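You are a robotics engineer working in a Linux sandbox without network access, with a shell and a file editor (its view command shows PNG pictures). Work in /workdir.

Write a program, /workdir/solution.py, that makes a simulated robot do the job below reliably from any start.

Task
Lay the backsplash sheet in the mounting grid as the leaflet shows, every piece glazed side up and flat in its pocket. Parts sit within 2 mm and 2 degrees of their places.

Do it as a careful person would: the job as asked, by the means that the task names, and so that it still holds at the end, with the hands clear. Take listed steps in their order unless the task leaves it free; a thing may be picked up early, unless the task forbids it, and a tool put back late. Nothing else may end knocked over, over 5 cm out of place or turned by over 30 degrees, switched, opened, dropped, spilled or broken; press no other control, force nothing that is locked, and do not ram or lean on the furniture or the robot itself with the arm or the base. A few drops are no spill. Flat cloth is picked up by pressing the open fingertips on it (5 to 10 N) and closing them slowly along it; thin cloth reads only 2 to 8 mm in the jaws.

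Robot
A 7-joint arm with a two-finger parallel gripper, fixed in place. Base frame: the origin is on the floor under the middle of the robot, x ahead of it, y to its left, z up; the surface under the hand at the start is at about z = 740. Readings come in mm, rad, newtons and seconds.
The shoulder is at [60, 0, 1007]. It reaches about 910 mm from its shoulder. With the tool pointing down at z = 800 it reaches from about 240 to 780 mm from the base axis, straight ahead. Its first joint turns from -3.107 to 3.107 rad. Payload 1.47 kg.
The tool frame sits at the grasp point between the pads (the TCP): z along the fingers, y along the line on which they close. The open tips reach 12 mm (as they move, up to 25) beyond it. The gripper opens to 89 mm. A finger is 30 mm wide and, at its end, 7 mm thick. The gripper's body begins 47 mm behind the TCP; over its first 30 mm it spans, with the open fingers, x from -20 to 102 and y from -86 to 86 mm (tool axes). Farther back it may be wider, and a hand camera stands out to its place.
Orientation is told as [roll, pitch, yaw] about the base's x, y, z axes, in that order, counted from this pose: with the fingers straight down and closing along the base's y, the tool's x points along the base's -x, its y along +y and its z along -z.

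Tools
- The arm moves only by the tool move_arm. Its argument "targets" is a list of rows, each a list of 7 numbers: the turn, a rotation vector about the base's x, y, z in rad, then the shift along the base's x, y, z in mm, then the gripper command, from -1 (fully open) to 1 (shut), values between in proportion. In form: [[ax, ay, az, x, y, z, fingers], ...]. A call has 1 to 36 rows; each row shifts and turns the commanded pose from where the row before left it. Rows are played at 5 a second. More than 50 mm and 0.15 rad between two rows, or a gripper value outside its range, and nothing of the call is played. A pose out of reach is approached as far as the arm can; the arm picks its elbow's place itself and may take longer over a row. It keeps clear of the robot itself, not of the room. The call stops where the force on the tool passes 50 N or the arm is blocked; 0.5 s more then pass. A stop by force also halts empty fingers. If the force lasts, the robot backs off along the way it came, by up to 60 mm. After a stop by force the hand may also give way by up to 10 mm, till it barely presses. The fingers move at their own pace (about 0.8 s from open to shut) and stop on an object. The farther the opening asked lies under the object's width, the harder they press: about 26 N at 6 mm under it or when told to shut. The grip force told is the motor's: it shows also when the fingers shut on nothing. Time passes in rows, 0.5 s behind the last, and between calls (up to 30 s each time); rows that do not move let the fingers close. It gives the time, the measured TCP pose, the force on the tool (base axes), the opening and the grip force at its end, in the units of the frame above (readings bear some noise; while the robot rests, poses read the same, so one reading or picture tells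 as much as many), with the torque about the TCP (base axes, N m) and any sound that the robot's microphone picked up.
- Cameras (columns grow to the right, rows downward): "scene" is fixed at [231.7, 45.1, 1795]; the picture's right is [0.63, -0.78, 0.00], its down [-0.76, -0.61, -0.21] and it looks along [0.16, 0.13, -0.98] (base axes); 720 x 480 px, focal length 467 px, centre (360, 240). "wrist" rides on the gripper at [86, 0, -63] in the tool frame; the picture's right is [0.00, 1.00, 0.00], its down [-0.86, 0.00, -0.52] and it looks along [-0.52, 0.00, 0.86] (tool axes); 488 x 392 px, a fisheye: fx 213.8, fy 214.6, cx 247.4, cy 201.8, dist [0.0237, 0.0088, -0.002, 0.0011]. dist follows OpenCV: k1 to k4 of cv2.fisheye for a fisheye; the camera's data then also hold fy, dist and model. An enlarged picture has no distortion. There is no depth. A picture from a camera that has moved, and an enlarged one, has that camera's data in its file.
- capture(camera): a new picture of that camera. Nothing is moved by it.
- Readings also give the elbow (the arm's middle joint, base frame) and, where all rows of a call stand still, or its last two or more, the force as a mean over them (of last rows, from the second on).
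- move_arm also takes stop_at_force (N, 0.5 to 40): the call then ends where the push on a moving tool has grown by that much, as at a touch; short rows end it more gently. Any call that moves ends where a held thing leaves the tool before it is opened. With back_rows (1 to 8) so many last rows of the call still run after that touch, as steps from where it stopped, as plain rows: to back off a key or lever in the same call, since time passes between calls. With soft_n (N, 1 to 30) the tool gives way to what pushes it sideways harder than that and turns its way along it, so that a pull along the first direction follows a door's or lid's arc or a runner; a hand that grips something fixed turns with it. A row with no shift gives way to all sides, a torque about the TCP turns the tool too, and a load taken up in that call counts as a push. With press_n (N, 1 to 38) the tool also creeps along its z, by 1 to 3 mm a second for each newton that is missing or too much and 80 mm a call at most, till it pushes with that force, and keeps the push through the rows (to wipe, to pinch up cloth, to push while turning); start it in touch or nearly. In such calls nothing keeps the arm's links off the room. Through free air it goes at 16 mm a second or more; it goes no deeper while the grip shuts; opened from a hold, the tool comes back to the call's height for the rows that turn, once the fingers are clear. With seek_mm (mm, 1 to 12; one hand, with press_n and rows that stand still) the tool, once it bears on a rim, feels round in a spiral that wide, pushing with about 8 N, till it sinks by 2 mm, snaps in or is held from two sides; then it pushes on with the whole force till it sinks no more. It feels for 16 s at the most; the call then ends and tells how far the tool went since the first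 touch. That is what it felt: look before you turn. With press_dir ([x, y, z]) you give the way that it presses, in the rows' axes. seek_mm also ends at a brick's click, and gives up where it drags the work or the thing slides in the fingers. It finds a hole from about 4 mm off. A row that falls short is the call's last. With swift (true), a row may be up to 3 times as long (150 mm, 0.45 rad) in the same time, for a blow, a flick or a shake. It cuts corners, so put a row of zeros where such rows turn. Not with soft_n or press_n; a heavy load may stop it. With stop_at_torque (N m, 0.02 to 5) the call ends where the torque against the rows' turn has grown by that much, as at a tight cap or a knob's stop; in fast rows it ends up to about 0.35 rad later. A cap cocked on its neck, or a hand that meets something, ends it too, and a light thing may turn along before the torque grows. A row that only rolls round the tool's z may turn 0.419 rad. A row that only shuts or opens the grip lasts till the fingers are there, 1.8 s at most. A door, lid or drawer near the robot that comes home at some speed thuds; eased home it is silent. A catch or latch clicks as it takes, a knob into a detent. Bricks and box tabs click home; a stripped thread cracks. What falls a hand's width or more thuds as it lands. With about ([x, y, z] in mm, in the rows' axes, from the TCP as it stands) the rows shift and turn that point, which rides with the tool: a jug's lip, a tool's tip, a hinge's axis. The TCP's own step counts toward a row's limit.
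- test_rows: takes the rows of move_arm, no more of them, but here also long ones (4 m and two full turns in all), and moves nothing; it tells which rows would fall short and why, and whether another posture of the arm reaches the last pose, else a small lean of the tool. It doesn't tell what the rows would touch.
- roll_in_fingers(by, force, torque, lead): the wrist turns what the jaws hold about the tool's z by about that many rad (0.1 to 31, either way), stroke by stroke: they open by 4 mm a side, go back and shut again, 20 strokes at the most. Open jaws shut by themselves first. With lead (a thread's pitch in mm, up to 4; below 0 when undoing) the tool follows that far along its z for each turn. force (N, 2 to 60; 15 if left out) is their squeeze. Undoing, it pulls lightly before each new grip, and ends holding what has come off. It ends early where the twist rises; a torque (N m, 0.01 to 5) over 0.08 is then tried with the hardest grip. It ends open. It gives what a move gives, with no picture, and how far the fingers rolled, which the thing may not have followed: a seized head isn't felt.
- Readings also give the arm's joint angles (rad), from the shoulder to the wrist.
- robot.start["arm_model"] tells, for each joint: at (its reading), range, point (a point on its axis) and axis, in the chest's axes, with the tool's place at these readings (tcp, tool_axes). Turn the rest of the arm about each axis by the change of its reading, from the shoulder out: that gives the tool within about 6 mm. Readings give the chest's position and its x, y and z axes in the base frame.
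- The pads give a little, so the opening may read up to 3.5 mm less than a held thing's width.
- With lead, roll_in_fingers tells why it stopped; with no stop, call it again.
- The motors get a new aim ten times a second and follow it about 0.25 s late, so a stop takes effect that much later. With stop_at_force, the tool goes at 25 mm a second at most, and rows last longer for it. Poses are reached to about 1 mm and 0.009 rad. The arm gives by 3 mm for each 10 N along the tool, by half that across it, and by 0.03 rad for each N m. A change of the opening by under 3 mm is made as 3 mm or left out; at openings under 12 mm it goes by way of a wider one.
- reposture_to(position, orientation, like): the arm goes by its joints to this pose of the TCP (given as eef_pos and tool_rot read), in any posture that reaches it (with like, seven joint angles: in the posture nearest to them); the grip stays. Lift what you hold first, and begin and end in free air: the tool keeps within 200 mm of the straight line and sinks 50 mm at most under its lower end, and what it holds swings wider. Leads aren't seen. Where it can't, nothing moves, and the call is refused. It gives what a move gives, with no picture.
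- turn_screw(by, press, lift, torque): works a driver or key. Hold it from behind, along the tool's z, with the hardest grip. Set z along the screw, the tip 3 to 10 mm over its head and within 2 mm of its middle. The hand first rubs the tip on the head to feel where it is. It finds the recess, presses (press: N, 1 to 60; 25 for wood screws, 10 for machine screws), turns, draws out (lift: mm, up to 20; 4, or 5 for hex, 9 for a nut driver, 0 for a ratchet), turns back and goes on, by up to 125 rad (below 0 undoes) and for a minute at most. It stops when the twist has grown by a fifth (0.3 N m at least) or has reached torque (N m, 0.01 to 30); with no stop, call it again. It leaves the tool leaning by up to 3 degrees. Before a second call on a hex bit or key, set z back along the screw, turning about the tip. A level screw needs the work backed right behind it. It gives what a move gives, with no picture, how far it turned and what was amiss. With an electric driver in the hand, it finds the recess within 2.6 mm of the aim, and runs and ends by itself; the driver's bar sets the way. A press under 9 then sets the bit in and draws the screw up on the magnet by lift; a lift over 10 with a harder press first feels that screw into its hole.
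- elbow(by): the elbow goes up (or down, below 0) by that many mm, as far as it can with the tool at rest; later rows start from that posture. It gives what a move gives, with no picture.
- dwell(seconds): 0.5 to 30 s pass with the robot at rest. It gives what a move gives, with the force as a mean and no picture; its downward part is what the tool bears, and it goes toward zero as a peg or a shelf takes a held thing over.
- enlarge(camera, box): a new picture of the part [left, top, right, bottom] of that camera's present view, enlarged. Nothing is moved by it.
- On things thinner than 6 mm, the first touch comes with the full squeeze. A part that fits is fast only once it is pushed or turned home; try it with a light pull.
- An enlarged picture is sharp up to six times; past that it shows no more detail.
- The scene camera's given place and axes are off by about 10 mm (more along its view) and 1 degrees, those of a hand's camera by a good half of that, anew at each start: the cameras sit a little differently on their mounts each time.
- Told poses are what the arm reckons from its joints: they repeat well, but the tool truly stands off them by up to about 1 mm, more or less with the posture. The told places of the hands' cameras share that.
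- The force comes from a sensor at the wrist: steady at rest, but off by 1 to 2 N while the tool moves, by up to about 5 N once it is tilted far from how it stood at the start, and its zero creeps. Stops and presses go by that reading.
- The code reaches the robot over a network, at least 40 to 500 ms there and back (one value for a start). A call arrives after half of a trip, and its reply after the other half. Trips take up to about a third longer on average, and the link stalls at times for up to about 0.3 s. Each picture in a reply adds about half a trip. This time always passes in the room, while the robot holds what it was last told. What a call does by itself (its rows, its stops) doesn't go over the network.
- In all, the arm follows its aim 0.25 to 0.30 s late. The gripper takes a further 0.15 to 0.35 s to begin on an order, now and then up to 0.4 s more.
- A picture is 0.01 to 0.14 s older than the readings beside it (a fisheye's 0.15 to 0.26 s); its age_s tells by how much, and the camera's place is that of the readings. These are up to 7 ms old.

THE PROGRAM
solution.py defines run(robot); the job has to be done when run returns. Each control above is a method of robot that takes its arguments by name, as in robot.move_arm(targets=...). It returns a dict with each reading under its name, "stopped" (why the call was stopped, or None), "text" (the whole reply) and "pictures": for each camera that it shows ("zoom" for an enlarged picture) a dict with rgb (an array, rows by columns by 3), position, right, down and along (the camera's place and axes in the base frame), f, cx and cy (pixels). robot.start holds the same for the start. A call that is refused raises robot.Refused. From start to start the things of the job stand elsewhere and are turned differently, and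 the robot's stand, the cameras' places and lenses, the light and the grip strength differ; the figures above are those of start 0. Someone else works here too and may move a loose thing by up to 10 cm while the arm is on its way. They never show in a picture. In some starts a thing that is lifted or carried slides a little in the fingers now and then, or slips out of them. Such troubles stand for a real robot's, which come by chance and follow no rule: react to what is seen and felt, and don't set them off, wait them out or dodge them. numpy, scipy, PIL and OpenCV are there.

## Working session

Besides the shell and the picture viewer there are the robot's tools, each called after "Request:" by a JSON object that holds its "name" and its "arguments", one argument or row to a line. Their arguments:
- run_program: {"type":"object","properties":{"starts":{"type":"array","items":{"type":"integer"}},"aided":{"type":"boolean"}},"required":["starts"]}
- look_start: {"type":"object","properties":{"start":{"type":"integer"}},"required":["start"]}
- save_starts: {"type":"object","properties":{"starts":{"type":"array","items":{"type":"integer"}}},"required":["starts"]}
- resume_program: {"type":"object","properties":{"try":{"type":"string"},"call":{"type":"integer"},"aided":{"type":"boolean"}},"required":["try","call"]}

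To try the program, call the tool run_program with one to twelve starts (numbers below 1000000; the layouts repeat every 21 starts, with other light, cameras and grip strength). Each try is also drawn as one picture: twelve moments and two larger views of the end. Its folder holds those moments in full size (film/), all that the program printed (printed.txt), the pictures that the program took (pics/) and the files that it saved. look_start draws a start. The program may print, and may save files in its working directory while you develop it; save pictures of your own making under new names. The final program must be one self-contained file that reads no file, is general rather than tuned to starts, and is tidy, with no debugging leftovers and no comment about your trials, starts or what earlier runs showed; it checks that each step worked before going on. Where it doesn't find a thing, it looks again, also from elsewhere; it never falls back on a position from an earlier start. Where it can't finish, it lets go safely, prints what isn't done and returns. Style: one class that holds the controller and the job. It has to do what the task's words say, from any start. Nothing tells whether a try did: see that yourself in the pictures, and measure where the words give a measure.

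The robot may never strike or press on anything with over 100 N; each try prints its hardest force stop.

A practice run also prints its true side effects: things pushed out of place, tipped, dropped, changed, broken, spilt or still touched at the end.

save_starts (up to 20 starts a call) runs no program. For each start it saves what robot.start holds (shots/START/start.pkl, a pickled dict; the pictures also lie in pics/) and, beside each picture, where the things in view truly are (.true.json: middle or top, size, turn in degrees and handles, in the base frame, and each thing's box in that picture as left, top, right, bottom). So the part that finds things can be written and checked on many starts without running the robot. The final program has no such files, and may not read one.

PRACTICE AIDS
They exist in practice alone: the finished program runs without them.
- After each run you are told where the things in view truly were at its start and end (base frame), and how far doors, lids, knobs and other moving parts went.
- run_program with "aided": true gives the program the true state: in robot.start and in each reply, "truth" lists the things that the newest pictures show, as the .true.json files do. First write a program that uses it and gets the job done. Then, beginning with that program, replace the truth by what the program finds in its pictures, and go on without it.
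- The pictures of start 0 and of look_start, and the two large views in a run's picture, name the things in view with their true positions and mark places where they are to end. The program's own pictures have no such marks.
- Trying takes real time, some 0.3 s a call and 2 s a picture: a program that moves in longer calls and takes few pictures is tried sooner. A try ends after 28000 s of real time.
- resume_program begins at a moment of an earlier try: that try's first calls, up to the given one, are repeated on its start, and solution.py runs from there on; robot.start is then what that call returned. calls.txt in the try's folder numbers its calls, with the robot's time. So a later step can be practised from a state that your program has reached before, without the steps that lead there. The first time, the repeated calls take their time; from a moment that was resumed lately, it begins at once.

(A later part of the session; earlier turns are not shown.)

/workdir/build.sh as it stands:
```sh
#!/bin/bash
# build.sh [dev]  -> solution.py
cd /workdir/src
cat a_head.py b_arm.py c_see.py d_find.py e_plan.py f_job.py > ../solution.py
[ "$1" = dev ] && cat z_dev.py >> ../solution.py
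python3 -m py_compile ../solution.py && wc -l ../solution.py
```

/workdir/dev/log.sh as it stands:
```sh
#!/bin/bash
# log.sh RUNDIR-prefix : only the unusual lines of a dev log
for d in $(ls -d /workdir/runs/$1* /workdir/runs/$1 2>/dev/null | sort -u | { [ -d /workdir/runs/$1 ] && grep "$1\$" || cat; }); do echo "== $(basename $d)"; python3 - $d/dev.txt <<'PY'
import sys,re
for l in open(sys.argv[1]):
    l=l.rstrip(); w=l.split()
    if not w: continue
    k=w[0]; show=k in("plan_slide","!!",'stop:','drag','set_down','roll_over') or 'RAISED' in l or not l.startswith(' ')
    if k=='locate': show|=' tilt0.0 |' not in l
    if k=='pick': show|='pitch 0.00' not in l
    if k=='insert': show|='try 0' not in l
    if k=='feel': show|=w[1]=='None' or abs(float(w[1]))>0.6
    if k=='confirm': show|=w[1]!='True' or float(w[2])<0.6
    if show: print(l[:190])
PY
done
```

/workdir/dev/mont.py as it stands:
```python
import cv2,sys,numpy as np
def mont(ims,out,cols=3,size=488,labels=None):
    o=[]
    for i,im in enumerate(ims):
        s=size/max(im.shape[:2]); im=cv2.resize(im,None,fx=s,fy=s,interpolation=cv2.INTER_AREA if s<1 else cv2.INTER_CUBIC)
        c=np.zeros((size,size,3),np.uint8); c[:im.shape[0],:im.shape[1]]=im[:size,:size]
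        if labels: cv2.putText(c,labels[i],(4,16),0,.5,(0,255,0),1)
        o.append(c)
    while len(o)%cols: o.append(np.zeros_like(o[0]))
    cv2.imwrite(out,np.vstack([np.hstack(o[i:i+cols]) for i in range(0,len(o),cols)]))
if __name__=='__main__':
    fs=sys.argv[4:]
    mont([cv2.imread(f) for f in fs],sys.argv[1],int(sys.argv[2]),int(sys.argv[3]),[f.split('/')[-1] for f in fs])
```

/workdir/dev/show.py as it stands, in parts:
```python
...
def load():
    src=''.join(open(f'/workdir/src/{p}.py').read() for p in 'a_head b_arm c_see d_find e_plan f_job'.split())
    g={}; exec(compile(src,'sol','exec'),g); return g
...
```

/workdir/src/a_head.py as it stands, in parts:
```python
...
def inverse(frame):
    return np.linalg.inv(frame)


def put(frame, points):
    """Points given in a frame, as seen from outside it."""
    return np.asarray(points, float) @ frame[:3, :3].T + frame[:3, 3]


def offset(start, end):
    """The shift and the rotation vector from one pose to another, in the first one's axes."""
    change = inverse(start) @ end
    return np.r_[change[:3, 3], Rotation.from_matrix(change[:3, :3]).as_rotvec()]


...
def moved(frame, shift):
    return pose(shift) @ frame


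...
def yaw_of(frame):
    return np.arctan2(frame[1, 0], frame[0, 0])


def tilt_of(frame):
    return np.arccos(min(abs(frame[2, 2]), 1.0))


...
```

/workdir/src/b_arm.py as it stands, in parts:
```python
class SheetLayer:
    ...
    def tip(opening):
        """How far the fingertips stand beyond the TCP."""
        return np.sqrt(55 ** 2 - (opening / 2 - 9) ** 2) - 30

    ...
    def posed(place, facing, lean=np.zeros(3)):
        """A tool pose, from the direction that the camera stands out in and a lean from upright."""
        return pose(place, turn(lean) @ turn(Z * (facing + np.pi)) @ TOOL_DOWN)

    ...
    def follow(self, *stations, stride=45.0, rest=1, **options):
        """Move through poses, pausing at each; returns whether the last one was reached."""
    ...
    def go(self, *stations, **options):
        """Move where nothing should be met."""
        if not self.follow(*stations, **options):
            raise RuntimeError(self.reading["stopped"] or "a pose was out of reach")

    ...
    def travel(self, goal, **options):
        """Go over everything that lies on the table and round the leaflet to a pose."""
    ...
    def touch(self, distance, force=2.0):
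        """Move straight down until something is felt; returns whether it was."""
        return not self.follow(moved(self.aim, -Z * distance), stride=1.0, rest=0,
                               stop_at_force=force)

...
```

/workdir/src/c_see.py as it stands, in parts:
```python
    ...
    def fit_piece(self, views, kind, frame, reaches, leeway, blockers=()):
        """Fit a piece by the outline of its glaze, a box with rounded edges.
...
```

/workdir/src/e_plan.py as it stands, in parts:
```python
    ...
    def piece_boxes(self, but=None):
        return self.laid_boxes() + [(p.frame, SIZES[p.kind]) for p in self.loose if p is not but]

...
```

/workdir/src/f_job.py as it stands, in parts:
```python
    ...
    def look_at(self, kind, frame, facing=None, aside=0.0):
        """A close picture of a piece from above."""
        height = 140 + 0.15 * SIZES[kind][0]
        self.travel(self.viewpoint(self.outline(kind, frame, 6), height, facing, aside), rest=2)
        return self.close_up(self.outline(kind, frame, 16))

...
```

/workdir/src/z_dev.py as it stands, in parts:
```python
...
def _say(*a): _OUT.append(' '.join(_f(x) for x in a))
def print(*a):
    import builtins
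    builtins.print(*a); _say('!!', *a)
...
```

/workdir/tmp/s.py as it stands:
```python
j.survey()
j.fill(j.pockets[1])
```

```bash
cd /workdir; cut -c1-200 runs/028_start0/dev.txt
```

```text
   track_grid [ 0.23 -0.26 -0.   -0.    0.   -0.04] 1.00 #3
   find_pieces trim* liner 0.38 0.15 0.13 0.12 teal 0.94 0.86 0.83 cream 0.95 0.94 0.90 0.25 red 0.95 0.93 amber 0.95 0.94 #3
   locate liner [ 478.68 -199.78  756.7 ] yaw172.2 tilt10.6 | free [ 478.68 -199.78  756.7 ] yaw172.2 tilt10.6 0.85 #4
   shows_back False 0.37 -0.07 -0.08 #6
   shows_back True 0.47 0.09 0.92 #6
   locate fallen [ 474.37 -196.94  759.95] yaw-8.7 tilt0.0 | free [ 474.16 -195.45  764.78] yaw-8.8 tilt10.8 0.84 751.80 0.97 #6
   settle True  [ 0.27  0.47  0.02 -0.11 -0.17 -0.17]
   drag [ 2.57 16.81  0.  ] #6
   roll_over  #6
   locate liner [ 475.89 -186.24  759.88] yaw-9.7 tilt0.0 | free [ 476.52 -186.09  759.21] yaw-9.8 tilt3.9 1.00 751.80 0.92 #7
   shows_back False 0.32 -0.25 -0.14 #9
   shows_back False 0.26 -0.08 -0.10 #9
   locate liner [ 475.8  -186.35  759.89] yaw-9.5 tilt0.0 | free [ 475.9  -186.35  760.13] yaw-9.5 tilt0.8 0.97 751.80 0.97 #9
   locate liner [ 475.83 -186.37  759.97] yaw-9.5 tilt0.0 | free [ 476.03 -186.33  759.89] yaw-9.5 tilt0.9 0.92 751.80 0.90 #10
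   settle True  [ 1.2   0.13 -0.04  0.11  0.   -0.15]
   check_hold [0.24 0.21 0.22] 0.92 in hand [-1.08 -0.48 21.92] #11
   pick [ 0.    0.   21.99] pitch 0.00 open 16.10 19.40 [-1.08 -0.48 21.92] #11
   track_grid [-0.7   0.32  0.   -0.   -0.   -0.3 ] 0.83 #12
   check_hold [-0.72  0.07  0.06] 0.83 [-0.59  0.24  0.02] 0.81 [-1.39  3.94 -2.29] 0.66 in hand [-1.8  -0.3  21.85] #13
   track_grid [ 0.15 -0.01  0.   -0.   -0.    0.02] 0.80 #14
   settle True [ 0.72 -0.88  0.3 ] [-0.23  0.17  0.49] [ 0.8  -0.59 -0.  ] [ 0.02  0.02 -0.19  0.   -0.05 -0.06]
   insert [ 0.07 -0.08 -7.9   0.   -0.05 -0.17] False 7.70 try 0 #14
   feel 0.10 #14
   confirm True 0.98 #15
   fill ===== liner t 186.00 [ 0.22  0.03 -0.02 -1.37] #15
```

```bash
cd /workdir; python3 dev/exp.py 015_start2 '[0]' tmp/s.py
```

```text
1646 ../solution.py
```

Request:
{"name": "resume_program", "arguments": {
  "try": "015_start2",
  "call": 73
}}

```text
start 2: the program ran to its end; ended at 209 s after 64 calls; force stops 0; side effects: none; picture: runs/029_start2/film.png
truly, at the start (base frame, mm): tile mounting grid middle [418.0, 436.0, 748.0], turned -45.0 degrees; herringbone tile middle [219.0, 512.0, 757.0], turned 128.0 degrees; herringbone tile middle [161.0, 611.0, 757.0], turned 47.0 degrees; herringbone tile middle [61.0, 640.0, 755.0], turned 18.0 degrees; herringbone tile middle [334.0, 599.0, 757.0], turned 68.0 degrees; herringbone tile middle [505.0, 261.0, 757.0], turned 45.0 degrees; herringbone tile middle [562.0, 205.0, 757.0], turned 45.0 degrees; accent tile middle [270.0, 659.0, 757.0], turned 44.0 degrees; accent tile middle [620.0, 404.0, 755.0], turned 159.0 degrees; accent tile middle [645.0, 288.0, 757.0], turned 45.0 degrees; accent tile middle [257.0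, 750.0, 757.0], turned -57.0 degrees; pencil liner middle [642.0, 195.0, 760.0], turned 45.0 degrees; brass edge trim middle [675.0, 163.0, 758.0], turned 45.0 degrees; trim board middle [601.0, 236.0, 746.0], turned -45.0 degrees
truly, at the end (base frame, mm): tile mounting grid middle [418.0, 436.0, 748.0], turned -45.0 degrees; herringbone tile middle [219.0, 512.0, 757.0], turned 128.0 degrees; herringbone tile middle [161.0, 611.0, 757.0], turned 47.0 degrees; herringbone tile middle [61.0, 640.0, 755.0], turned 18.0 degrees; herringbone tile middle [334.0, 599.0, 757.0], turned 68.0 degrees; herringbone tile middle [505.0, 261.0, 757.0], turned 45.0 degrees; herringbone tile middle [562.0, 205.0, 757.0], turned 45.0 degrees; accent tile middle [270.0, 659.0, 757.0], turned 44.0 degrees; accent tile middle [620.0, 404.0, 755.0], turned 159.0 degrees; accent tile middle [645.0, 288.0, 757.0], turned 45.0 degrees; accent tile middle [257.0, 750.0, 757.0], turned -57.0 degrees; pencil liner middle [489.0, 506.0, 760.0], turned 135.0 degrees; brass edge trim middle [502.0, 519.0, 758.0], turned 135.0 degrees; backsplash leaflet middle [661.0, 649.0, 873.0], turned -45.0 degrees; trim board middle [601.0, 236.0, 746.0], turned -45.0 degrees; tile board middle [221.0, 611.0, 746.0], turned -46.0 degrees
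```

```bash
cd /workdir; cut -c1-200 runs/029_start2/dev.txt
```

```text
   track_grid [ 0.   -0.54  0.    0.   -0.    0.04] 0.97 #3
   find_pieces trim* liner 0.45 0.17 0.16 0.15 teal 0.90 0.86 0.71 cream 0.96 0.93 0.93 0.13 red 0.94 0.79 amber 0.95 0.93 #3
   locate liner [524.02 396.22 759.71] yaw107.0 tilt7.3 | free [524.02 396.22 759.71] yaw107.0 tilt7.3 0.99 751.84 0.58 756.80 0.47 751.80 0.62 #4
   shows_back False 0.03 -0.05 -0.03 #6
   shows_back True 0.37 0.03 0.50 #6
   locate fallen [528.54 395.58 765.82] yaw-73.4 tilt12.0 | free [528.54 395.58 765.82] yaw-73.4 tilt12.0 0.94 751.84 0.64 756.80 0.71 751.80 0.68 #6
   settle True  [-0.06  0.12  0.26 -0.18  0.    0.03]
   check_hold [ 0.08 -0.03  0.02] 0.92 in hand [-0.05  1.31 21.88] #7
   pick [ 0.    0.   21.99] pitch 0.00 open 17.10 21.50 [-0.05  1.31 21.88] #7
   set_down  #7
   locate liner [685.86 210.47 759.86] yaw-133.2 tilt0.0 | free [686.92 213.74 753.37] yaw-132.6 tilt7.7 0.98 739.80 0.74 751.80 0.99 #8
   shows_back True 0.41 -0.00 0.23 #10
   shows_back False 0.31 -0.19 -0.09 #10
   locate fallen [685.83 210.37 759.9 ] yaw-133.1 tilt0.0 | free [686.12 209.74 760.98] yaw-133.2 tilt4.7 0.99 751.80 0.99 #10
   settle True  [-0.63 -0.01 -0.23  0.23 -0.11  0.22]
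   drag [ 12.41 -11.62   0.  ] #10
   roll_over  #10
   locate liner [689.18 206.11 759.82] yaw-130.3 tilt0.0 | free [689.97 208.01 754.87] yaw-129.9 tilt4.4 0.94 739.80 0.74 751.80 0.97 #11
   shows_back False 0.20 -0.11 -0.22 #13
   shows_back False 0.33 -0.18 -0.08 #13
   locate liner [689.44 206.1  759.85] yaw-130.3 tilt0.0 | free [689.42 206.17 759.93] yaw-130.3 tilt0.8 0.97 751.80 0.98 #13
   locate liner [689.42 206.07 759.86] yaw-130.3 tilt0.0 | free [689.36 206.11 760.05] yaw-130.3 tilt2.1 0.98 751.80 0.98 #14
   settle True  [ 0.43 -0.   -0.35 -0.    0.   -0.04]
   check_hold [ 0.05  0.11 -0.13] 0.90 in hand [-0.54 -0.59 22.43] #15
   pick [ 0.    0.   21.99] pitch 0.00 open 16.00 20.20 [-0.54 -0.59 22.43] #15
   track_grid [ 0.4  -0.79 -0.    0.    0.   -0.07] 0.95 #16
   check_hold [-0.55  0.11 -0.12] 0.94 [-0.45  0.51  0.02] 0.90 [-0.32  2.28  1.09] 0.71 in hand [ 0.01  0.59 22.32] #17
   track_grid [-0.02  0.12 -0.    0.    0.    0.  ] 0.95 #18
   settle True [ 0.09 -0.57  0.1 ] [ 0.12  0.36 -0.3  -0.    0.03 -0.01]
   insert [ 0.09  0.29 -7.64 -0.    0.03 -0.01] False 7.24 try 0 #18
   feel -0.40 #18
   confirm True 0.98 #19
   fill ===== liner t 209.10 [ 0.83  0.01 -0.01 -1.53] #19
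```

```bash
cd /workdir; ./build.sh dev
```

```text
1646 ../solution.py
```

Request:
{"name": "run_program", "arguments": {
  "starts": [4,5,6,8,10,11]
}}

```text
start 4: the program ran to its end; ended at 750 s after 444 calls; force stops 0; side effects: none; picture: runs/030_start4/film.png
truly, at the start (base frame, mm): tile mounting grid middle [446.0, 407.0, 748.0], turned -42.0 degrees; herringbone tile middle [249.0, 497.0, 757.0], turned 43.0 degrees; herringbone tile middle [217.0, 587.0, 757.0], turned -147.0 degrees; herringbone tile middle [130.0, 523.0, 754.0], turned -34.0 degrees; herringbone tile middle [164.0, 659.0, 757.0], turned 63.0 degrees; herringbone tile middle [537.0, 198.0, 757.0], turned 49.0 degrees; herringbone tile middle [597.0, 146.0, 757.0], turned 49.0 degrees; accent tile middle [338.0, 677.0, 757.0], turned 104.0 degrees; accent tile middle [649.0, 351.0, 753.0], turned -31.0 degrees; accent tile middle [691.0, 280.0, 757.0], turned 123.0 degrees; accent tile middle [289.0, 745.0, 755.0], turned -82.0 degrees; pencil liner middle [678.0, 143.0, 760.0], turned 49.0 degrees; brass edge trim middle [713.0, 113.0, 758.0], turned 49.0 degrees; trim board middle [634.0, 181.0, 746.0], turned -41.0 degrees
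truly, at the end (base frame, mm): tile mounting grid middle [446.0, 407.0, 748.0], turned -42.0 degrees; herringbone tile middle [419.0, 377.0, 757.0], turned -42.0 degrees; herringbone tile middle [452.0, 452.0, 757.0], turned -132.0 degrees; herringbone tile middle [346.0, 374.0, 757.0], turned -42.0 degrees; herringbone tile middle [459.0, 305.0, 757.0], turned 48.0 degrees; herringbone tile middle [492.0, 381.0, 757.0], turned -42.0 degrees; herringbone tile middle [378.0, 449.0, 757.0], turned 48.0 degrees; accent tile middle [547.0, 403.0, 757.0], turned 48.0 degrees; accent tile middle [508.0, 437.0, 757.0], turned -42.0 degrees; accent tile middle [431.0, 506.0, 757.0], turned 138.0 degrees; accent tile middle [403.0, 321.0, 757.0], turned -132.0 degrees; pencil liner middle [513.0, 481.0, 760.0], turned -42.0 degrees; brass edge trim middle [525.0, 495.0, 758.0], turned -42.0 degrees; tile board middle [242.0, 601.0, 746.0], turned -47.0 degrees; trim board middle [634.0, 181.0, 746.0], turned -41.0 degrees; backsplash leaflet middle [741.0, 561.0, 873.0], turned -58.0 degrees
Looking again: the teal piece has slipped out
Looking again: the teal piece has slipped out
Looking again: the red piece has slipped out
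The sheet is laid.

start 5: the program ran to its end; ended at 511 s after 369 calls; force stops 0; side effects: none; picture: runs/030_start5/film.png
truly, at the start (base frame, mm): tile mounting grid middle [385.0, 318.0, 748.0], turned -49.0 degrees; herringbone tile middle [208.0, 397.0, 757.0], turned 57.0 degrees; herringbone tile middle [137.0, 465.0, 757.0], turned 45.0 degrees; herringbone tile middle [18.0, 534.0, 755.0], turned -76.0 degrees; herringbone tile middle [287.0, 502.0, 757.0], turned 45.0 degrees; herringbone tile middle [484.0, 135.0, 757.0], turned 46.0 degrees; herringbone tile middle [541.0, 79.0, 757.0], turned 46.0 degrees; accent tile middle [211.0, 680.0, 754.0], turned -72.0 degrees; accent tile middle [598.0, 275.0, 755.0], turned -18.0 degrees; accent tile middle [667.0, 210.0, 755.0], turned 28.0 degrees; accent tile middle [247.0, 612.0, 757.0], turned 35.0 degrees; pencil liner middle [621.0, 71.0, 760.0], turned 46.0 degrees; brass edge trim middle [654.0, 39.0, 758.0], turned 46.0 degrees; tile board middle [184.0, 512.0, 746.0], turned -45.0 degrees
truly, at the end (base frame, mm): tile mounting grid middle [385.0, 318.0, 748.0], turned -49.0 degrees; herringbone tile middle [429.0, 287.0, 757.0], turned -49.0 degrees; herringbone tile middle [323.0, 368.0, 757.0], turned 42.0 degrees; herringbone tile middle [281.0, 296.0, 757.0], turned -49.0 degrees; herringbone tile middle [387.0, 216.0, 757.0], turned 42.0 degrees; herringbone tile middle [355.0, 291.0, 757.0], turned 131.0 degrees; herringbone tile middle [396.0, 363.0, 757.0], turned 41.0 degrees; accent tile middle [333.0, 238.0, 757.0], turned -139.0 degrees; accent tile middle [381.0, 419.0, 757.0], turned -49.0 degrees; accent tile middle [450.0, 341.0, 757.0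], turned 42.0 degrees; accent tile middle [485.0, 302.0, 757.0], turned 41.0 degrees; pencil liner middle [461.0, 384.0, 760.0], turned 131.0 degrees; brass edge trim middle [474.0, 396.0, 758.0], turned 132.0 degrees; tile board middle [184.0, 512.0, 746.0], turned -45.0 degrees; trim board middle [579.0, 111.0, 746.0], turned -44.0 degrees; backsplash leaflet middle [603.0, 585.0, 873.0], turned -41.0 degrees
truly, parts that move: kettle switch turns from 0 (shut) to 14 (open) degrees: 0 at the start, 0 to 0 on the way, 0 at the end
The sheet is laid.

start 6: the program ran to its end; ended at 488 s after 346 calls; force stops 0; side effects: none; picture: runs/030_start6/film.png
truly, at the start (base frame, mm): tile mounting grid middle [345.0, 367.0, 748.0], turned -47.0 degrees; herringbone tile middle [187.0, 477.0, 757.0], turned -146.0 degrees; herringbone tile middle [101.0, 514.0, 757.0], turned 41.0 degrees; herringbone tile middle [33.0, 616.0, 757.0], turned -55.0 degrees; herringbone tile middle [277.0, 577.0, 757.0], turned 42.0 degrees; herringbone tile middle [435.0, 204.0, 757.0], turned 41.0 degrees; herringbone tile middle [479.0, 128.0, 757.0], turned 41.0 degrees; accent tile middle [188.0, 588.0, 757.0], turned -45.0 degrees; accent tile middle [554.0, 327.0, 757.0], turned -53.0 degrees; accent tile middle [577.0, 221.0, 757.0], turned 41.0 degrees; accent tile middle [148.0, 737.0, 753.0], turned -100.0 degrees; pencil liner middle [567.0, 129.0, 760.0], turned 41.0 degrees; brass edge trim middle [581.0, 47.0, 756.0], turned -125.0 degrees; tile board middle [150.0, 558.0, 746.0], turned -49.0 degrees
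truly, at the end (base frame, mm): tile mounting grid middle [345.0, 367.0, 748.0], turned -47.0 degrees; herringbone tile middle [316.0, 340.0, 757.0], turned -47.0 degrees; herringbone tile middle [356.0, 411.0, 757.0], turned 43.0 degrees; herringbone tile middle [242.0, 343.0, 757.0], turned -47.0 degrees; herringbone tile middle [350.0, 265.0, 757.0], turned 43.0 degrees; herringbone tile middle [389.0, 336.0, 757.0], turned 133.0 degrees; herringbone tile middle [282.0, 414.0, 757.0], turned 43.0 degrees; accent tile middle [445.0, 353.0, 757.0], turned -47.0 degrees; accent tile middle [410.0, 391.0, 757.0], turned -47.0 degrees; accent tile middle [339.0, 467.0, 757.0], turned 43.0 degrees; accent tile middle [295.0, 285.0, 757.0], turned -138.0 degrees; pencil liner middle [418.0, 435.0, 760.0], turned 133.0 degrees; brass edge trim middle [432.0, 447.0, 758.0], turned -47.0 degrees; trim board middle [529.0, 173.0, 746.0], turned -49.0 degrees; tile board middle [150.0, 558.0, 746.0], turned -49.0 degrees; backsplash leaflet middle [504.0, 616.0, 873.0], turned -46.0 degrees
The sheet is laid.

start 8: the program ran to its end; ended at 807 s after 519 calls; force stops 0; side effects: none; picture: runs/030_start8/film.png
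truly, at the start (base frame, mm): tile mounting grid middle [454.0, 330.0, 748.0], turned -45.0 degrees; herringbone tile middle [261.0, 359.0, 757.0], turned -136.0 degrees; herringbone tile middle [208.0, 465.0, 757.0], turned 45.0 degrees; herringbone tile middle [271.0, 691.0, 754.0], turned -21.0 degrees; herringbone tile middle [396.0, 559.0, 755.0], turned -1.0 degrees; herringbone tile middle [541.0, 155.0, 757.0], turned 45.0 degrees; herringbone tile middle [597.0, 99.0, 757.0], turned 45.0 degrees; accent tile middle [182.0, 531.0, 757.0], turned 35.0 degrees; accent tile middle [651.0, 296.0, 757.0], turned -64.0 degrees; accent tile middle [681.0, 182.0, 757.0], turned 45.0 degrees; accent tile middle [212.0, 611.0, 757.0], turned 40.0 degrees; pencil liner middle [677.0, 89.0, 760.0], turned 45.0 degrees; brass edge trim middle [710.0, 57.0, 758.0], turned 45.0 degrees; tile board middle [254.0, 512.0, 746.0], turned -45.0 degrees
truly, at the end (base frame, mm): tile mounting grid middle [454.0, 330.0, 748.0], turned -45.0 degrees; herringbone tile middle [500.0, 302.0, 757.0], turned 135.0 degrees; herringbone tile middle [389.0, 375.0, 757.0], turned 45.0 degrees; herringbone tile middle [352.0, 302.0, 757.0], turned -45.0 degrees; herringbone tile middle [463.0, 228.0, 757.0], turned 45.0 degrees; herringbone tile middle [426.0, 302.0, 757.0], turned -45.0 degrees; herringbone tile middle [463.0, 375.0, 757.0], turned 45.0 degrees; accent tile middle [554.0, 320.0, 757.0], turned 45.0 degrees; accent tile middle [518.0, 357.0, 757.0], turned -45.0 degrees; accent tile middle [444.0, 430.0, 757.0], turned 45.0 degrees; accent tile middle [407.0, 246.0, 757.0], turned -44.0 degrees; pencil liner middle [525.0, 400.0, 760.0], turned -45.0 degrees; brass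 edge trim middle [538.0, 413.0, 758.0], turned -45.0 degrees; trim board middle [636.0, 130.0, 746.0], turned -45.0 degrees; tile board middle [254.0, 512.0, 746.0], turned -45.0 degrees; backsplash leaflet middle [633.0, 599.0, 873.0], turned -41.0 degrees
Looking again: the teal piece has slipped out
Looking again: the cream piece has slipped out
Looking again: the cream piece didn't go into its pocket
Looking again: the jaws missed the cream piece
Looking again: the amber piece has slipped out
Looking again: the amber piece has slipped out
The sheet is laid.

start 10: the program ran to its end; ended at 1160 s after 771 calls; force stops 0; side effects: none; picture: runs/030_start10/film.png
truly, at the start (base frame, mm): tile mounting grid middle [561.0, 140.0, 748.0], turned -87.0 degrees; herringbone tile middle [476.0, 352.0, 757.0], turned 0.0 degrees; herringbone tile middle [508.0, 454.0, 757.0], turned 167.0 degrees; herringbone tile middle [513.0, 566.0, 755.0], turned -122.0 degrees; herringbone tile middle [608.0, 352.0, 757.0], turned 0.0 degrees; herringbone tile middle [477.0, -56.0, 757.0], turned 2.0 degrees; herringbone tile middle [480.0, -136.0, 757.0], turned 2.0 degrees; accent tile middle [610.0, 432.0, 757.0], turned 0.0 degrees; accent tile middle [664.0, -85.0, 753.0], turned -178.0 degrees; accent tile middle [578.0, -64.0, 757.0], turned -37.0 degrees; accent tile middle [412.0, 542.0, 755.0], turned 148.0 degrees; pencil liner middle [531.0, -197.0, 760.0], turned 2.0 degrees; brass edge trim middle [532.0, -243.0, 758.0], turned 2.0 degrees; tile board middle [542.0, 432.0, 746.0], turned -90.0 degrees
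truly, at the end (base frame, mm): tile mounting grid middle [562.0, 140.0, 748.0], turned -87.0 degrees; herringbone tile middle [523.0, 138.0, 757.0], turned 93.0 degrees; herringbone tile middle [599.0, 168.0, 757.0], turned -177.0 degrees; herringbone tile middle [468.0, 186.0, 757.0], turned -87.0 degrees; herringbone tile middle [501.0, 58.0, 757.0], turned 3.0 degrees; herringbone tile middle [577.0, 89.0, 757.0], turned 93.0 degrees; herringbone tile middle [544.0, 217.0, 757.0], turned 3.0 degrees; accent tile middle [610.0, 432.0, 757.0], turned 0.0 degrees; accent tile middle [628.0, 110.0, 760.0], turned -87.0 degrees; accent tile middle [621.0, 221.0, 757.0], turned 3.0 degrees; accent tile middle [411.0, 542.0, 755.0], turned 149.0 degrees; pencil liner middle [662.0, 146.0, 760.0], turned 93.0 degrees; brass edge trim middle [680.0, 146.0, 758.0], turned 94.0 degrees; trim board middle [530.0, -139.0, 746.0], turned -88.0 degrees; backsplash leaflet middle [860.0, 122.0, 873.0], turned -94.0 degrees; tile board middle [542.0, 432.0, 746.0], turned -90.0 degrees
truly, parts that move: kettle switch turns from 0 (shut) to 14 (open) degrees: 0 at the start, 0 to 0 on the way, 0 at the end
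Looking again: the teal piece wasn't felt
Looking again: the red piece has slipped out
Looking again: the red piece didn't go into its pocket
Looking again: the red piece didn't go into its pocket
Looking again: the red piece didn't go into its pocket
Looking again: the red piece didn't go into its pocket
Looking again: the red piece didn't go into its pocket
Looking again: the red piece didn't go into its pocket
Looking again: the red piece didn't go into its pocket
Looking again: the red piece didn't go into its pocket
Looking again: the red piece didn't go into its pocket
Looking again: the red piece didn't go into its pocket
Looking again: the red piece didn't go into its pocket
Stopped: a red piece couldn't be laid
Not laid: red, amber, amber

start 11: the program ran to its end; ended at 572 s after 388 calls; force stops 0; side effects: none; picture: runs/030_start11/film.png
truly, at the start (base frame, mm): tile mounting grid middle [366.0, 391.0, 748.0], turned -44.0 degrees; herringbone tile middle [143.0, 463.0, 757.0], turned 24.0 degrees; herringbone tile middle [106.0, 551.0, 757.0], turned 43.0 degrees; herringbone tile middle [73.0, 649.0, 757.0], turned -151.0 degrees; herringbone tile middle [257.0, 583.0, 757.0], turned 43.0 degrees; herringbone tile middle [546.0, 279.0, 757.0], turned -38.0 degrees; herringbone tile middle [531.0, 155.0, 757.0], turned 48.0 degrees; accent tile middle [210.0, 671.0, 757.0], turned -44.0 degrees; accent tile middle [592.0, 351.0, 753.0], turned 57.0 degrees; accent tile middle [641.0, 303.0, 754.0], turned -123.0 degrees; accent tile middle [-2.0, 581.0, 757.0], turned 105.0 degrees; pencil liner middle [612.0, 149.0, 760.0], turned 48.0 degrees; brass edge trim middle [646.0, 118.0, 758.0], turned 48.0 degrees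; tile board middle [154.0, 596.0, 746.0], turned -47.0 degrees; trim board middle [569.0, 188.0, 746.0], turned -42.0 degrees; backsplash leaflet middle [648.0, 570.0, 873.0], turned -35.0 degrees
truly, at the end (base frame, mm): tile mounting grid middle [307.0, 386.0, 748.0], turned -44.0 degrees; herringbone tile middle [352.0, 358.0, 757.0], turned 135.0 degrees; herringbone tile middle [314.0, 431.0, 757.0], turned 46.0 degrees; herringbone tile middle [206.0, 357.0, 757.0], turned -44.0 degrees; herringbone tile middle [317.0, 284.0, 757.0], turned 46.0 degrees; herringbone tile middle [279.0, 357.0, 757.0], turned 135.0 degrees; herringbone tile middle [242.0, 430.0, 757.0], turned 46.0 degrees; accent tile middle [261.0, 302.0, 757.0], turned -44.0 degrees; accent tile middle [370.0, 414.0, 757.0], turned 46.0 degrees; accent tile middle [295.0, 486.0, 757.0], turned -44.0 degrees; accent tile middle [408.0, 377.0, 757.0], turned 46.0 degrees; pencil liner middle [377.0, 457.0, 760.0], turned 136.0 degrees; brass edge trim middle [389.0, 470.0, 758.0], turned 136.0 degrees; tile board middle [154.0, 596.0, 746.0], turned -47.0 degrees; trim board middle [569.0, 188.0, 746.0], turned -42.0 degrees
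truly, parts that move: kettle switch turns from 0 (shut) to 14 (open) degrees: 0 at the start, 0 to 0 on the way, 0 at the end
Looking again: the grid has been moved
The sheet is laid.
```

```bash
cd /workdir; dev/log.sh 030 | sed 's/| free.*\(#[0-9]*\)/\1/' | cut -c1-140 | head -250
```

```text
== 030_start10
   locate teal [513.67 566.23 755.46] yaw57.7 tilt9.5 #44
   locate teal [513.58 566.24 755.35] yaw57.7 tilt9.7 #46
   plan_slide [-41.  -12.5   5. ] [500.61 546.04 757.04] yaw57.7 tilt0.0 #46
   feel None #46
!! Looking again: the teal piece wasn't felt
   locate teal [607.6  596.59 751.54] yaw75.3 tilt6.0 #50
   locate teal [607.46 596.36 751.94] yaw75.3 tilt6.1 #52
   plan_slide [-41.    14.03   5.  ] [513.78 534.98 757.04] yaw74.7 tilt0.0 #52
   drag [-93.68 -61.38   0.  ] #52
   locate red [665.07 -85.57 753.26] yaw92.1 tilt22.7 #88
   locate red [664.66 -85.44 753.6 ] yaw92.2 tilt19.6 #90
   locate red [664.82 -85.44 753.32] yaw92.2 tilt20.0 #91
   insert RAISED the red piece has slipped out [627.1 116.5 805.6] #92
!! Looking again: the red piece has slipped out
   locate red [626.6  114.98 760.26] yaw5.1 tilt6.7 #98
   feel 2.80 #98
   drag [-0.36  2.05 -0.  ] #99
   feel 2.60 #99
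   drag [-0.59  2.53 -0.  ] #100
   feel 2.50 #100
   confirm False None #101
!! Looking again: the red piece didn't go into its pocket
   locate red [626.83 114.59 760.39] yaw4.5 tilt5.7 #107
   feel 2.30 #107
   feel -0.94 #108
   drag [-0.42  2.84 -0.  ] #108
   feel 2.80 #108
   drag [-0.89  3.47 -0.  ] #109
   feel 2.80 #109
   confirm False None #110
!! Looking again: the red piece didn't go into its pocket
   locate red [627.28 114.03 760.17] yaw93.5 tilt6.5 #116
   feel 2.50 #116
   drag [-0.84  3.61 -0.  ] #117
   feel 3.20 #117
   drag [-0.6   3.94 -0.  ] #118
   feel 3.20 #118
   confirm False None #119
!! Looking again: the red piece didn't go into its pocket
   locate red [627.11 113.63 760.27] yaw93.2 tilt6.0 #125
   feel 2.80 #125
   drag [-0.91  3.61 -0.  ] #126
   feel 2.80 #126
   drag [-1.01  3.88 -0.  ] #127
   feel 3.00 #127
   confirm False None #128
!! Looking again: the red piece didn't go into its pocket
   locate red [627.44 113.34 760.12] yaw-176.6 tilt6.5 #134
   feel 2.80 #134
   drag [-1.13  4.11 -0.  ] #135
   feel 3.00 #135
   drag [-1.13  4.98 -0.  ] #136
   feel 2.90 #136
   confirm False None #137
!! Looking again: the red piece didn't go into its pocket
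   locate red [627.8  112.3  759.96] yaw93.3 tilt5.7 #143
   feel 2.60 #143
   drag [-1.54  5.33 -0.  ] #144
   feel 2.90 #144
   drag [-1.41  5.36 -0.  ] #145
   feel 2.80 #145
   confirm False None #146
!! Looking again: the red piece didn't go into its pocket
   locate red [627.92 112.08 760.42] yaw3.4 tilt6.6 #152
   feel 3.40 #152
   feel 0.91 #153
   drag [-0.59  5.2  -0.  ] #153
   feel 3.80 #153
   drag [-0.56  0.79 -0.  ] #154
   feel 3.60 #154
   confirm False None #155
!! Looking again: the red piece didn't go into its pocket
   locate red [627.22 112.44 760.34] yaw3.2 tilt7.4 #161
   feel 2.70 #161
   drag [-0.44  4.92 -0.  ] #162
   feel 2.90 #162
   drag [-1.42  5.65 -0.  ] #163
   feel 2.70 #163
   confirm False None #164
!! Looking again: the red piece didn't go into its pocket
   locate red [627.99 111.88 760.34] yaw3.2 tilt6.2 #170
   feel 2.60 #170
   drag [-0.96  5.43 -0.  ] #171
   feel 2.90 #171
   drag [-1.02  5.53 -0.  ] #172
   feel 2.90 #172
   confirm False None #173
!! Looking again: the red piece didn't go into its pocket
   locate red [628.09 111.9  760.49] yaw-177.0 tilt7.0 #179
   feel 2.70 #179
   drag [-1.21 -1.5  -0.  ] #180
   feel 2.80 #180
   drag [-1.18  0.3  -0.  ] #181
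   feel 2.70 #181
   confirm False None #182
!! Looking again: the red piece didn't go into its pocket
   locate red [628.41 111.18 760.49] yaw93.5 tilt8.3 #188
   feel 2.40 #188
   drag [-1.07 -0.09 -0.  ] #189
   feel 2.40 #189
   drag [-0.22  0.12 -0.  ] #190
   feel 2.70 #190
   confirm False None #191
!! Looking again: the red piece didn't go into its pocket
   fill RAISED a red piece couldn't be laid [541.9 100.1 840.5] #191
!! Stopped: a red piece couldn't be laid
!! Not laid: red, amber, amber
== 030_start11
   learn_bench RAISED the grid has been moved [339.5 359.  811.5] #8
!! Looking again: the grid has been moved
   locate red [641.36 302.2  753.9 ] yaw145.2 tilt23.8 #79
   locate red [641.24 301.76 753.82] yaw145.3 tilt20.1 #81
   plan_slide [ 5.39 15.    5.  ] [617.29 300.3  756.84] yaw145.3 tilt0.0 #81
   feel -0.83 #81
   drag [-23.96  -1.46   0.  ] #81
   feel 3.90 #87
   drag [-1.14 -0.08 -0.  ] #88
   locate red [592.74 350.64 752.84] yaw145.2 tilt21.2 #90
   locate red [592.55 350.28 753.17] yaw145.2 tilt18.2 #92
   locate red [592.51 350.38 753.01] yaw145.3 tilt18.3 #93
!! The sheet is laid.
== 030_start4
   insert RAISED the teal piece has slipped out [332.8 437.5 799.7] #38
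!! Looking again: the teal piece has slipped out
   locate teal [129.15 524.76 754.54] yaw146.1 tilt16.1 #49
   locate teal [129.47 524.77 755.01] yaw145.9 tilt15.3 #51
   locate teal [129.24 524.5  755.04] yaw145.9 tilt16.3 #52
   insert RAISED the teal piece has slipped out [269.3 423.1 799.1] #53
!! Looking again: the teal piece has slipped out
   insert RAISED the red piece has slipped out [591.7 368.  803.7] #87
!! Looking again: the red piece has slipped out
   locate red [617.99 331.03 767.31] yaw130.8 tilt18.4 #91
   locate red [618.08 330.95 767.43] yaw130.3 tilt17.5 #93
   locate red [618.17 330.86 767.49] yaw130.4 tilt17.2 #94
   locate red [649.73 353.13 753.67] yaw148.3 tilt18.8 #100
   locate red [649.51 352.71 753.77] yaw148.3 tilt16.6 #102
   plan_slide [ 3.53 15.    5.  ] [631.64 336.7  757.34] yaw148.3 tilt0.0 #102
   drag [-17.88 -16.01   0.  ] #102
   pick [-0.  -1.6 20.7] pitch 4.01 open 48.10 27.80 [-2.67 -0.23 20.75] #112
   locate amber [287.94 747.24 757.13] yaw97.6 tilt18.2 #117
   locate amber [288.09 747.02 756.57] yaw97.4 tilt17.4 #119
   plan_slide [-15.    14.99   5.  ] [255.19 674.1  757.34] yaw97.4 tilt0.0 #119
   feel -5.39 #119
   drag [-32.9  -72.92   0.  ] #119
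   feel 2.70 #125
   feel -1.69 #126
   drag [ 0.19 -0.41 -0.  ] #126
!! The sheet is laid.
== 030_start5
   feel 2.70 #35
   feel -1.13 #36
   drag [-0.98 -0.17 -0.  ] #36
   locate teal [ 17.32 533.78 755.07] yaw104.0 tilt10.0 #45
   locate teal [ 17.21 533.94 755.56] yaw104.0 tilt10.1 #47
   locate teal [ 17.34 533.92 755.32] yaw104.1 tilt10.1 #48
   locate red [596.83 274.82 754.46] yaw75.5 tilt20.5 #75
   locate red [596.73 274.82 755.51] yaw75.4 tilt20.9 #77
   locate red [596.9  274.84 754.73] yaw75.3 tilt20.4 #78
   locate red [666.01 210.28 754.55] yaw120.2 tilt23.0 #84
   locate red [666.11 210.14 754.66] yaw120.3 tilt22.6 #86
   locate red [666.2 209.9 754.7] yaw120.2 tilt21.8 #87
   pick [ 0.  11.2 20.7] pitch 4.01 open 48.00 27.30 [10.72 -0.83 21.98] #88
   locate amber [209.45 679.59 752.97] yaw16.9 tilt14.7 #100
   locate amber [209.51 679.75 753.3 ] yaw16.7 tilt15.3 #102
   plan_slide [-15.    -9.31   5.  ] [190.07 665.68 756.84] yaw16.7 tilt0.0 #102
   feel -0.71 #102
   drag [-19.44 -14.07   0.  ] #102
   locate amber [192.22 668.84 758.83] yaw18.6 tilt3.2 #104
!! The sheet is laid.
== 030_start6
   locate trim [580.29  47.6  756.21] yaw55.0 tilt16.6 #12
   locate trim [580.45  47.58 755.73] yaw54.9 tilt16.7 #14
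   locate trim [580.57  47.61 755.44] yaw55.1 tilt17.4 #15
   locate amber [147.28 737.53 754.03] yaw79.5 tilt15.3 #93
   locate amber [147.28 737.67 753.81] yaw79.8 tilt15.3 #95
   plan_slide [-15.    -9.64   5.  ] [135.65 699.4  756.74] yaw79.8 tilt0.0 #95
   feel -0.92 #95
   drag [-11.63 -38.27   0.  ] #95
   locate amber [134.11 703.53 757.79] yaw80.9 tilt2.4 #97
!! The sheet is laid.
== 030_start8
   insert RAISED the teal piece has slipped out [497.  301.9 793.9] #32
!! Looking again: the teal piece has slipped out
   locate teal [271.48 690.99 754.09] yaw158.2 tilt23.7 #52
   locate teal [271.18 691.   754.01] yaw158.5 tilt22.9 #54
   plan_slide [ 1.29 15.    5.  ] [255.97 672.44 757.24] yaw158.0 tilt0.0 #54
   feel -1.52 #54
   drag [-15.21 -18.57   0.  ] #54
   insert RAISED the cream piece has slipped out [462.2 374.4 803. ] #71
!! Looking again: the cream piece has slipped out
   locate cream [464.77 371.89 759.93] yaw44.5 tilt6.8 #75
   locate cream [464.45 372.21 759.76] yaw44.6 tilt7.0 #77
   feel 2.90 #77
   drag [-2.12  2.   -0.  ] #78
   feel 3.20 #78
   drag [-2.87  2.29 -0.  ] #79
   feel 3.00 #79
   confirm False None #80
!! Looking again: the cream piece didn't go into its pocket
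   locate cream [465.29 371.99 759.9 ] yaw44.7 tilt6.3 #84
   locate cream [465.25 372.03 760.17] yaw44.9 tilt6.2 #86
   locate cream [465.17 372.13 760.24] yaw44.9 tilt6.2 #87
   pick RAISED the jaws missed the cream piece [479.  389.1 788.8] #87
!! Looking again: the jaws missed the cream piece
   locate cream [464.69 373.17 759.96] yaw45.5 tilt6.3 #91
   locate cream [464.41 373.21 759.61] yaw45.4 tilt5.6 #93
   locate cream [464.28 373.42 759.73] yaw45.5 tilt6.2 #94
   locate cream [395.56 557.74 755.81] yaw-1.1 tilt11.6 #100
   locate cream [395.49 557.66 755.96] yaw-1.1 tilt10.6 #102
   locate cream [395.44 557.86 755.83] yaw-1.2 tilt11.1 #103
   locate red [651.2  295.07 756.95] yaw22.7 tilt23.9 #116
   locate red [651.17 295.07 757.09] yaw22.8 tilt23.6 #118
   plan_slide [-15.    -1.59   5.  ] [635.38 297.66 757.24] yaw22.8 tilt0.0 #118
   feel -5.71 #118
   drag [-15.79   2.59   0.  ] #118
   insert RAISED the amber piece has slipped out [363.4 458.5 797.9] #135
!! Looking again: the amber piece has slipped out
   insert RAISED the amber piece has slipped out [425.7 395.2 798.7] #141
!! Looking again: the amber piece has slipped out
   locate amber [381.87 437.72 761.4 ] yaw44.8 tilt7.6 #145
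   locate amber [381.9  437.77 760.68] yaw44.9 tilt6.5 #148
!! The sheet is laid.
```

```bash
cd /workdir; python3 - <<'E'
import pickle
d=pickle.load(open('runs/030_start10/log.pkl','rb'))
for i in range(91,103): print(i,d['log'][i]['r']['time_s'],d['log'][i]['r']['eef_pos'],d['log'][i]['r']['tool_rot'])
E
awk '$2>560 && $2<640' runs/030_start10/calls.txt | tr '\n' ';' | cut -c1-1500; python3 dev/show.py 030_start10 3 500 98r 99r 191r
```

```text
91 455.1 [679.6, -85.7, 797.8] [0.342, -0.011, 1.613]
92 459.8 [671.9, -85.8, 774.5] [0.351, -0.005, 1.613]
93 469.5 [544.4, -127.6, 1036.3] [0.002, 0.202, -3.082]
94 472.1 [527.1, 172.6, 1036.7] [0.0, 0.199, -3.084]
95 474.6 [509.8, 471.8, 1036.8] [-0.002, 0.199, -3.084]
96 483.1 [539.5, 105.8, 846.1] [-0.003, -0.002, -3.035]
97 484.7 [536.3, 151.4, 846.0] [-0.003, -0.002, -3.035]
98 486.5 [545.8, 61.6, 845.9] [-0.003, -0.002, -3.035]
99 494.6 [540.4, 108.7, 840.6] [-0.002, 0.002, -3.037]
100 511.8 [540.3, 107.8, 841.3] [-0.002, -0.003, -3.034]
101 529.1 [540.9, 108.3, 841.5] [-0.002, -0.002, -3.032]
102 533.7 [472.1, -169.5, 1036.7] [0.002, 0.197, -3.086]
376 561.6 s move_arm;377 562.8 s move_arm;378 567.1 s move_arm;379 568.3 s move_arm;380 569.4 s move_arm;381 570.8 s move_arm;382 571.7 s move_arm;383 573.5 s move_arm;384 573.6 s enlarge;385 575.4 s move_arm;386 576.5 s move_arm;387 579.0 s move_arm;388 580.2 s move_arm;389 584.3 s move_arm;390 585.5 s move_arm;391 586.6 s move_arm;392 587.8 s move_arm;393 588.8 s move_arm;394 589.7 s move_arm;395 591.5 s move_arm;396 591.6 s enlarge;397 593.5 s move_arm;398 596.1 s move_arm;399 596.4 s enlarge;400 598.9 s move_arm;401 599.0 s enlarge;402 601.4 s move_arm;403 601.5 s enlarge;404 606.7 s move_arm;405 606.8 s enlarge;406 608.4 s move_arm;407 608.5 s enlarge;408 610.2 s move_arm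;409 610.3 s enlarge;410 612.6 s move_arm;411 613.7 s move_arm;412 615.6 s move_arm;413 616.4 s move_arm;414 618.3 s move_arm;415 618.3 s enlarge;416 620.1 s move_arm;417 621.2 s move_arm;418 623.7 s move_arm;419 624.9 s move_arm;420 629.0 s move_arm;421 630.2 s move_arm;422 631.3 s move_arm;423 632.7 s move_arm;424 633.6 s move_arm;425 635.4 s move_arm;426 635.5 s enlarge;427 637.2 s move_arm;428 638.4 s move_arm;
```

View /workdir/tmp/m.png

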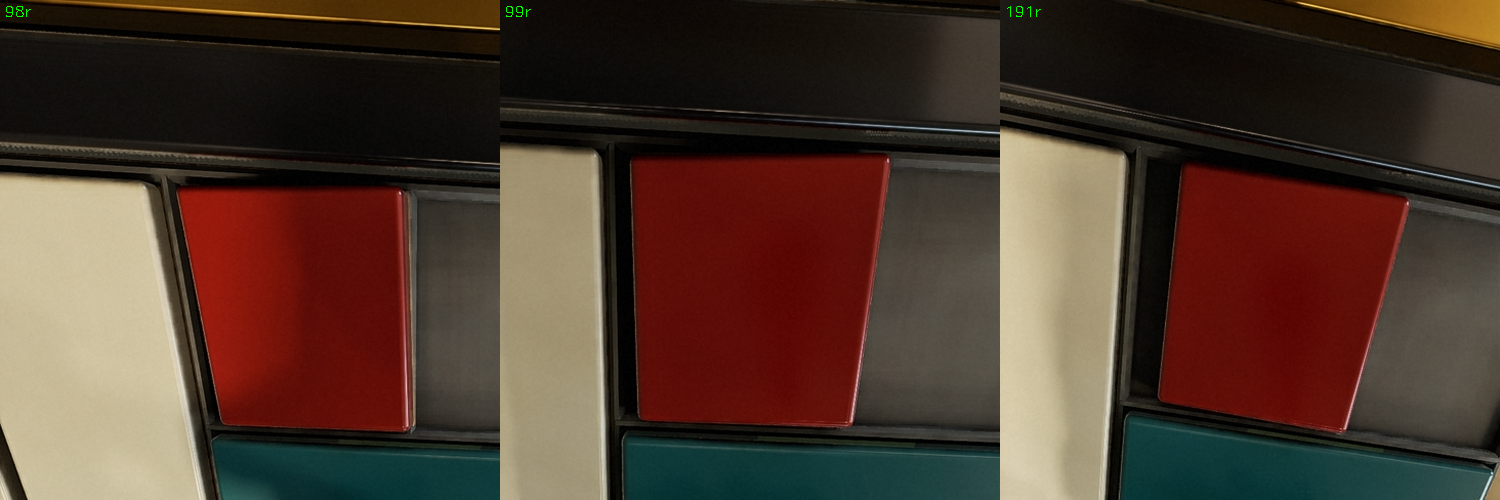

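```bash
cd /workdir; awk '$2>484 && $2<490' runs/030_start10/calls.txt; cat > tmp/s.py <<'E'
pk=j.pockets[9]; place=j.grid@pk.place; kind='red'; G=j.grid
def see(t):
    fr,q=j.fit_piece([j.look_at(kind,place,yaw_of(G)+np.pi/2)],kind,moved(place,Z*2.7),(6,3,1.5),(4,4,3,0.1,0.1,0.05),j.piece_boxes())
    _say(t,offset(place,fr),q); return fr
def rep(t): _say(t,put(inverse(place),j.hand[:3,3]-Z*j.tip(0)),np.array(j.reading['force'])@G[:3,:3])
j.jaws=0.
fr=see('start')
# friction trials, first away from home then toward it
for facing,force in ((np.pi/2,9),(0,9),(0,4)):
    hand=j.posed(put(fr,(0,0,5))+Z*(j.tip(0)+5),yaw_of(G)+facing)
    j.travel(moved(hand,Z*15)); j.go(hand); j.touch(10); rep('touch')
    pr=dict(press_n=force,press_dir=[0,0,-1])
    j.follow(j.aim,rest=2,**pr); rep('press')
    for k in range(2):
        j.follow(moved(j.aim,-G[:3,0]*5),stride=2.,**pr); rep('step')
    j.go(moved(j.aim,Z*20),stride=10.)
    fr=see('after')
    if tilt_of(fr)<0.04: break
E
python3 dev/exp.py 030_start10 'range(9)' tmp/s.py
```

```text
323 484.7 s move_arm
324 484.8 s enlarge
325 486.5 s move_arm
326 486.6 s enlarge
327 488.9 s move_arm
1646 ../solution.py
```

Request:
{"name": "resume_program", "arguments": {
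  "try": "030_start10",
  "call": 326
}}

```text
start 10: the program ran to its end; ended at 517 s after 21 calls; force stops 0; side effects: none; picture: runs/031_start10/film.png
truly, at the start (base frame, mm): tile mounting grid middle [561.0, 140.0, 748.0], turned -87.0 degrees; herringbone tile middle [476.0, 352.0, 757.0], turned 0.0 degrees; herringbone tile middle [508.0, 454.0, 757.0], turned 167.0 degrees; herringbone tile middle [513.0, 566.0, 755.0], turned -122.0 degrees; herringbone tile middle [608.0, 352.0, 757.0], turned 0.0 degrees; herringbone tile middle [477.0, -56.0, 757.0], turned 2.0 degrees; herringbone tile middle [480.0, -136.0, 757.0], turned 2.0 degrees; accent tile middle [610.0, 432.0, 757.0], turned 0.0 degrees; accent tile middle [664.0, -85.0, 753.0], turned -178.0 degrees; accent tile middle [578.0, -64.0, 757.0], turned -37.0 degrees; accent tile middle [412.0, 542.0, 755.0], turned 148.0 degrees; pencil liner middle [531.0, -197.0, 760.0], turned 2.0 degrees; brass edge trim middle [532.0, -243.0, 758.0], turned 2.0 degrees; tile board middle [542.0, 432.0, 746.0], turned -90.0 degrees
truly, at the end (base frame, mm): tile mounting grid middle [561.0, 140.0, 748.0], turned -87.0 degrees; herringbone tile middle [521.0, 138.0, 757.0], turned 93.0 degrees; herringbone tile middle [597.0, 168.0, 757.0], turned -177.0 degrees; herringbone tile middle [466.0, 186.0, 757.0], turned -87.0 degrees; herringbone tile middle [500.0, 58.0, 757.0], turned 3.0 degrees; herringbone tile middle [576.0, 89.0, 757.0], turned 93.0 degrees; herringbone tile middle [543.0, 217.0, 757.0], turned 3.0 degrees; accent tile middle [610.0, 432.0, 757.0], turned 0.0 degrees; accent tile middle [626.0, 118.0, 757.0], turned -87.0 degrees; accent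 tile middle [620.0, 221.0, 757.0], turned 3.0 degrees; accent tile middle [411.0, 542.0, 755.0], turned 149.0 degrees; pencil liner middle [660.0, 145.0, 760.0], turned 93.0 degrees; brass edge trim middle [679.0, 146.0, 758.0], turned 93.0 degrees; trim board middle [530.0, -139.0, 746.0], turned -88.0 degrees; backsplash leaflet middle [860.0, 122.0, 873.0], turned -94.0 degrees; tile board middle [542.0, 432.0, 746.0], turned -90.0 degrees
truly, parts that move: kettle switch turns from 0 (shut) to 14 (open) degrees: 0 at the start, 0 to 0 on the way, 0 at the end
```

```bash
cd /workdir; cut -c1-200 runs/031_start10/dev.txt
```

```text
start [ 2.89 -0.72  2.72  0.85 -5.57  1.82] 1.00
touch [ 2.61 -0.83  7.8 ] [-0.42 -0.28  0.4 ]
press [ 2.63 -0.43  7.7 ] [ 0.31 -6.73 12.2 ]
step [0.29 0.6  7.4 ] [ 3.02 -1.48  7.5 ]
step [-4.18  1.36  6.9 ] [ 3.74 -1.12  9.1 ]
after [ 2.33 -0.23  2.88  0.01 -4.23  1.71] 1.00
touch [-2.   -2.57  8.3 ] [-0.49  0.13  0.7 ]
press [-2.08 -2.26  8.1 ] [-0.3  -5.19 10.3 ]
step [-4.53 -1.22  7.9 ] [ 3.28 -2.19  8.1 ]
step [-11.32  -2.63   4.8 ] [ 2.46 -2.55  6.9 ]
after [-0.03 -0.65  1.23  1.24 -1.18 -0.1 ] 1.00
```

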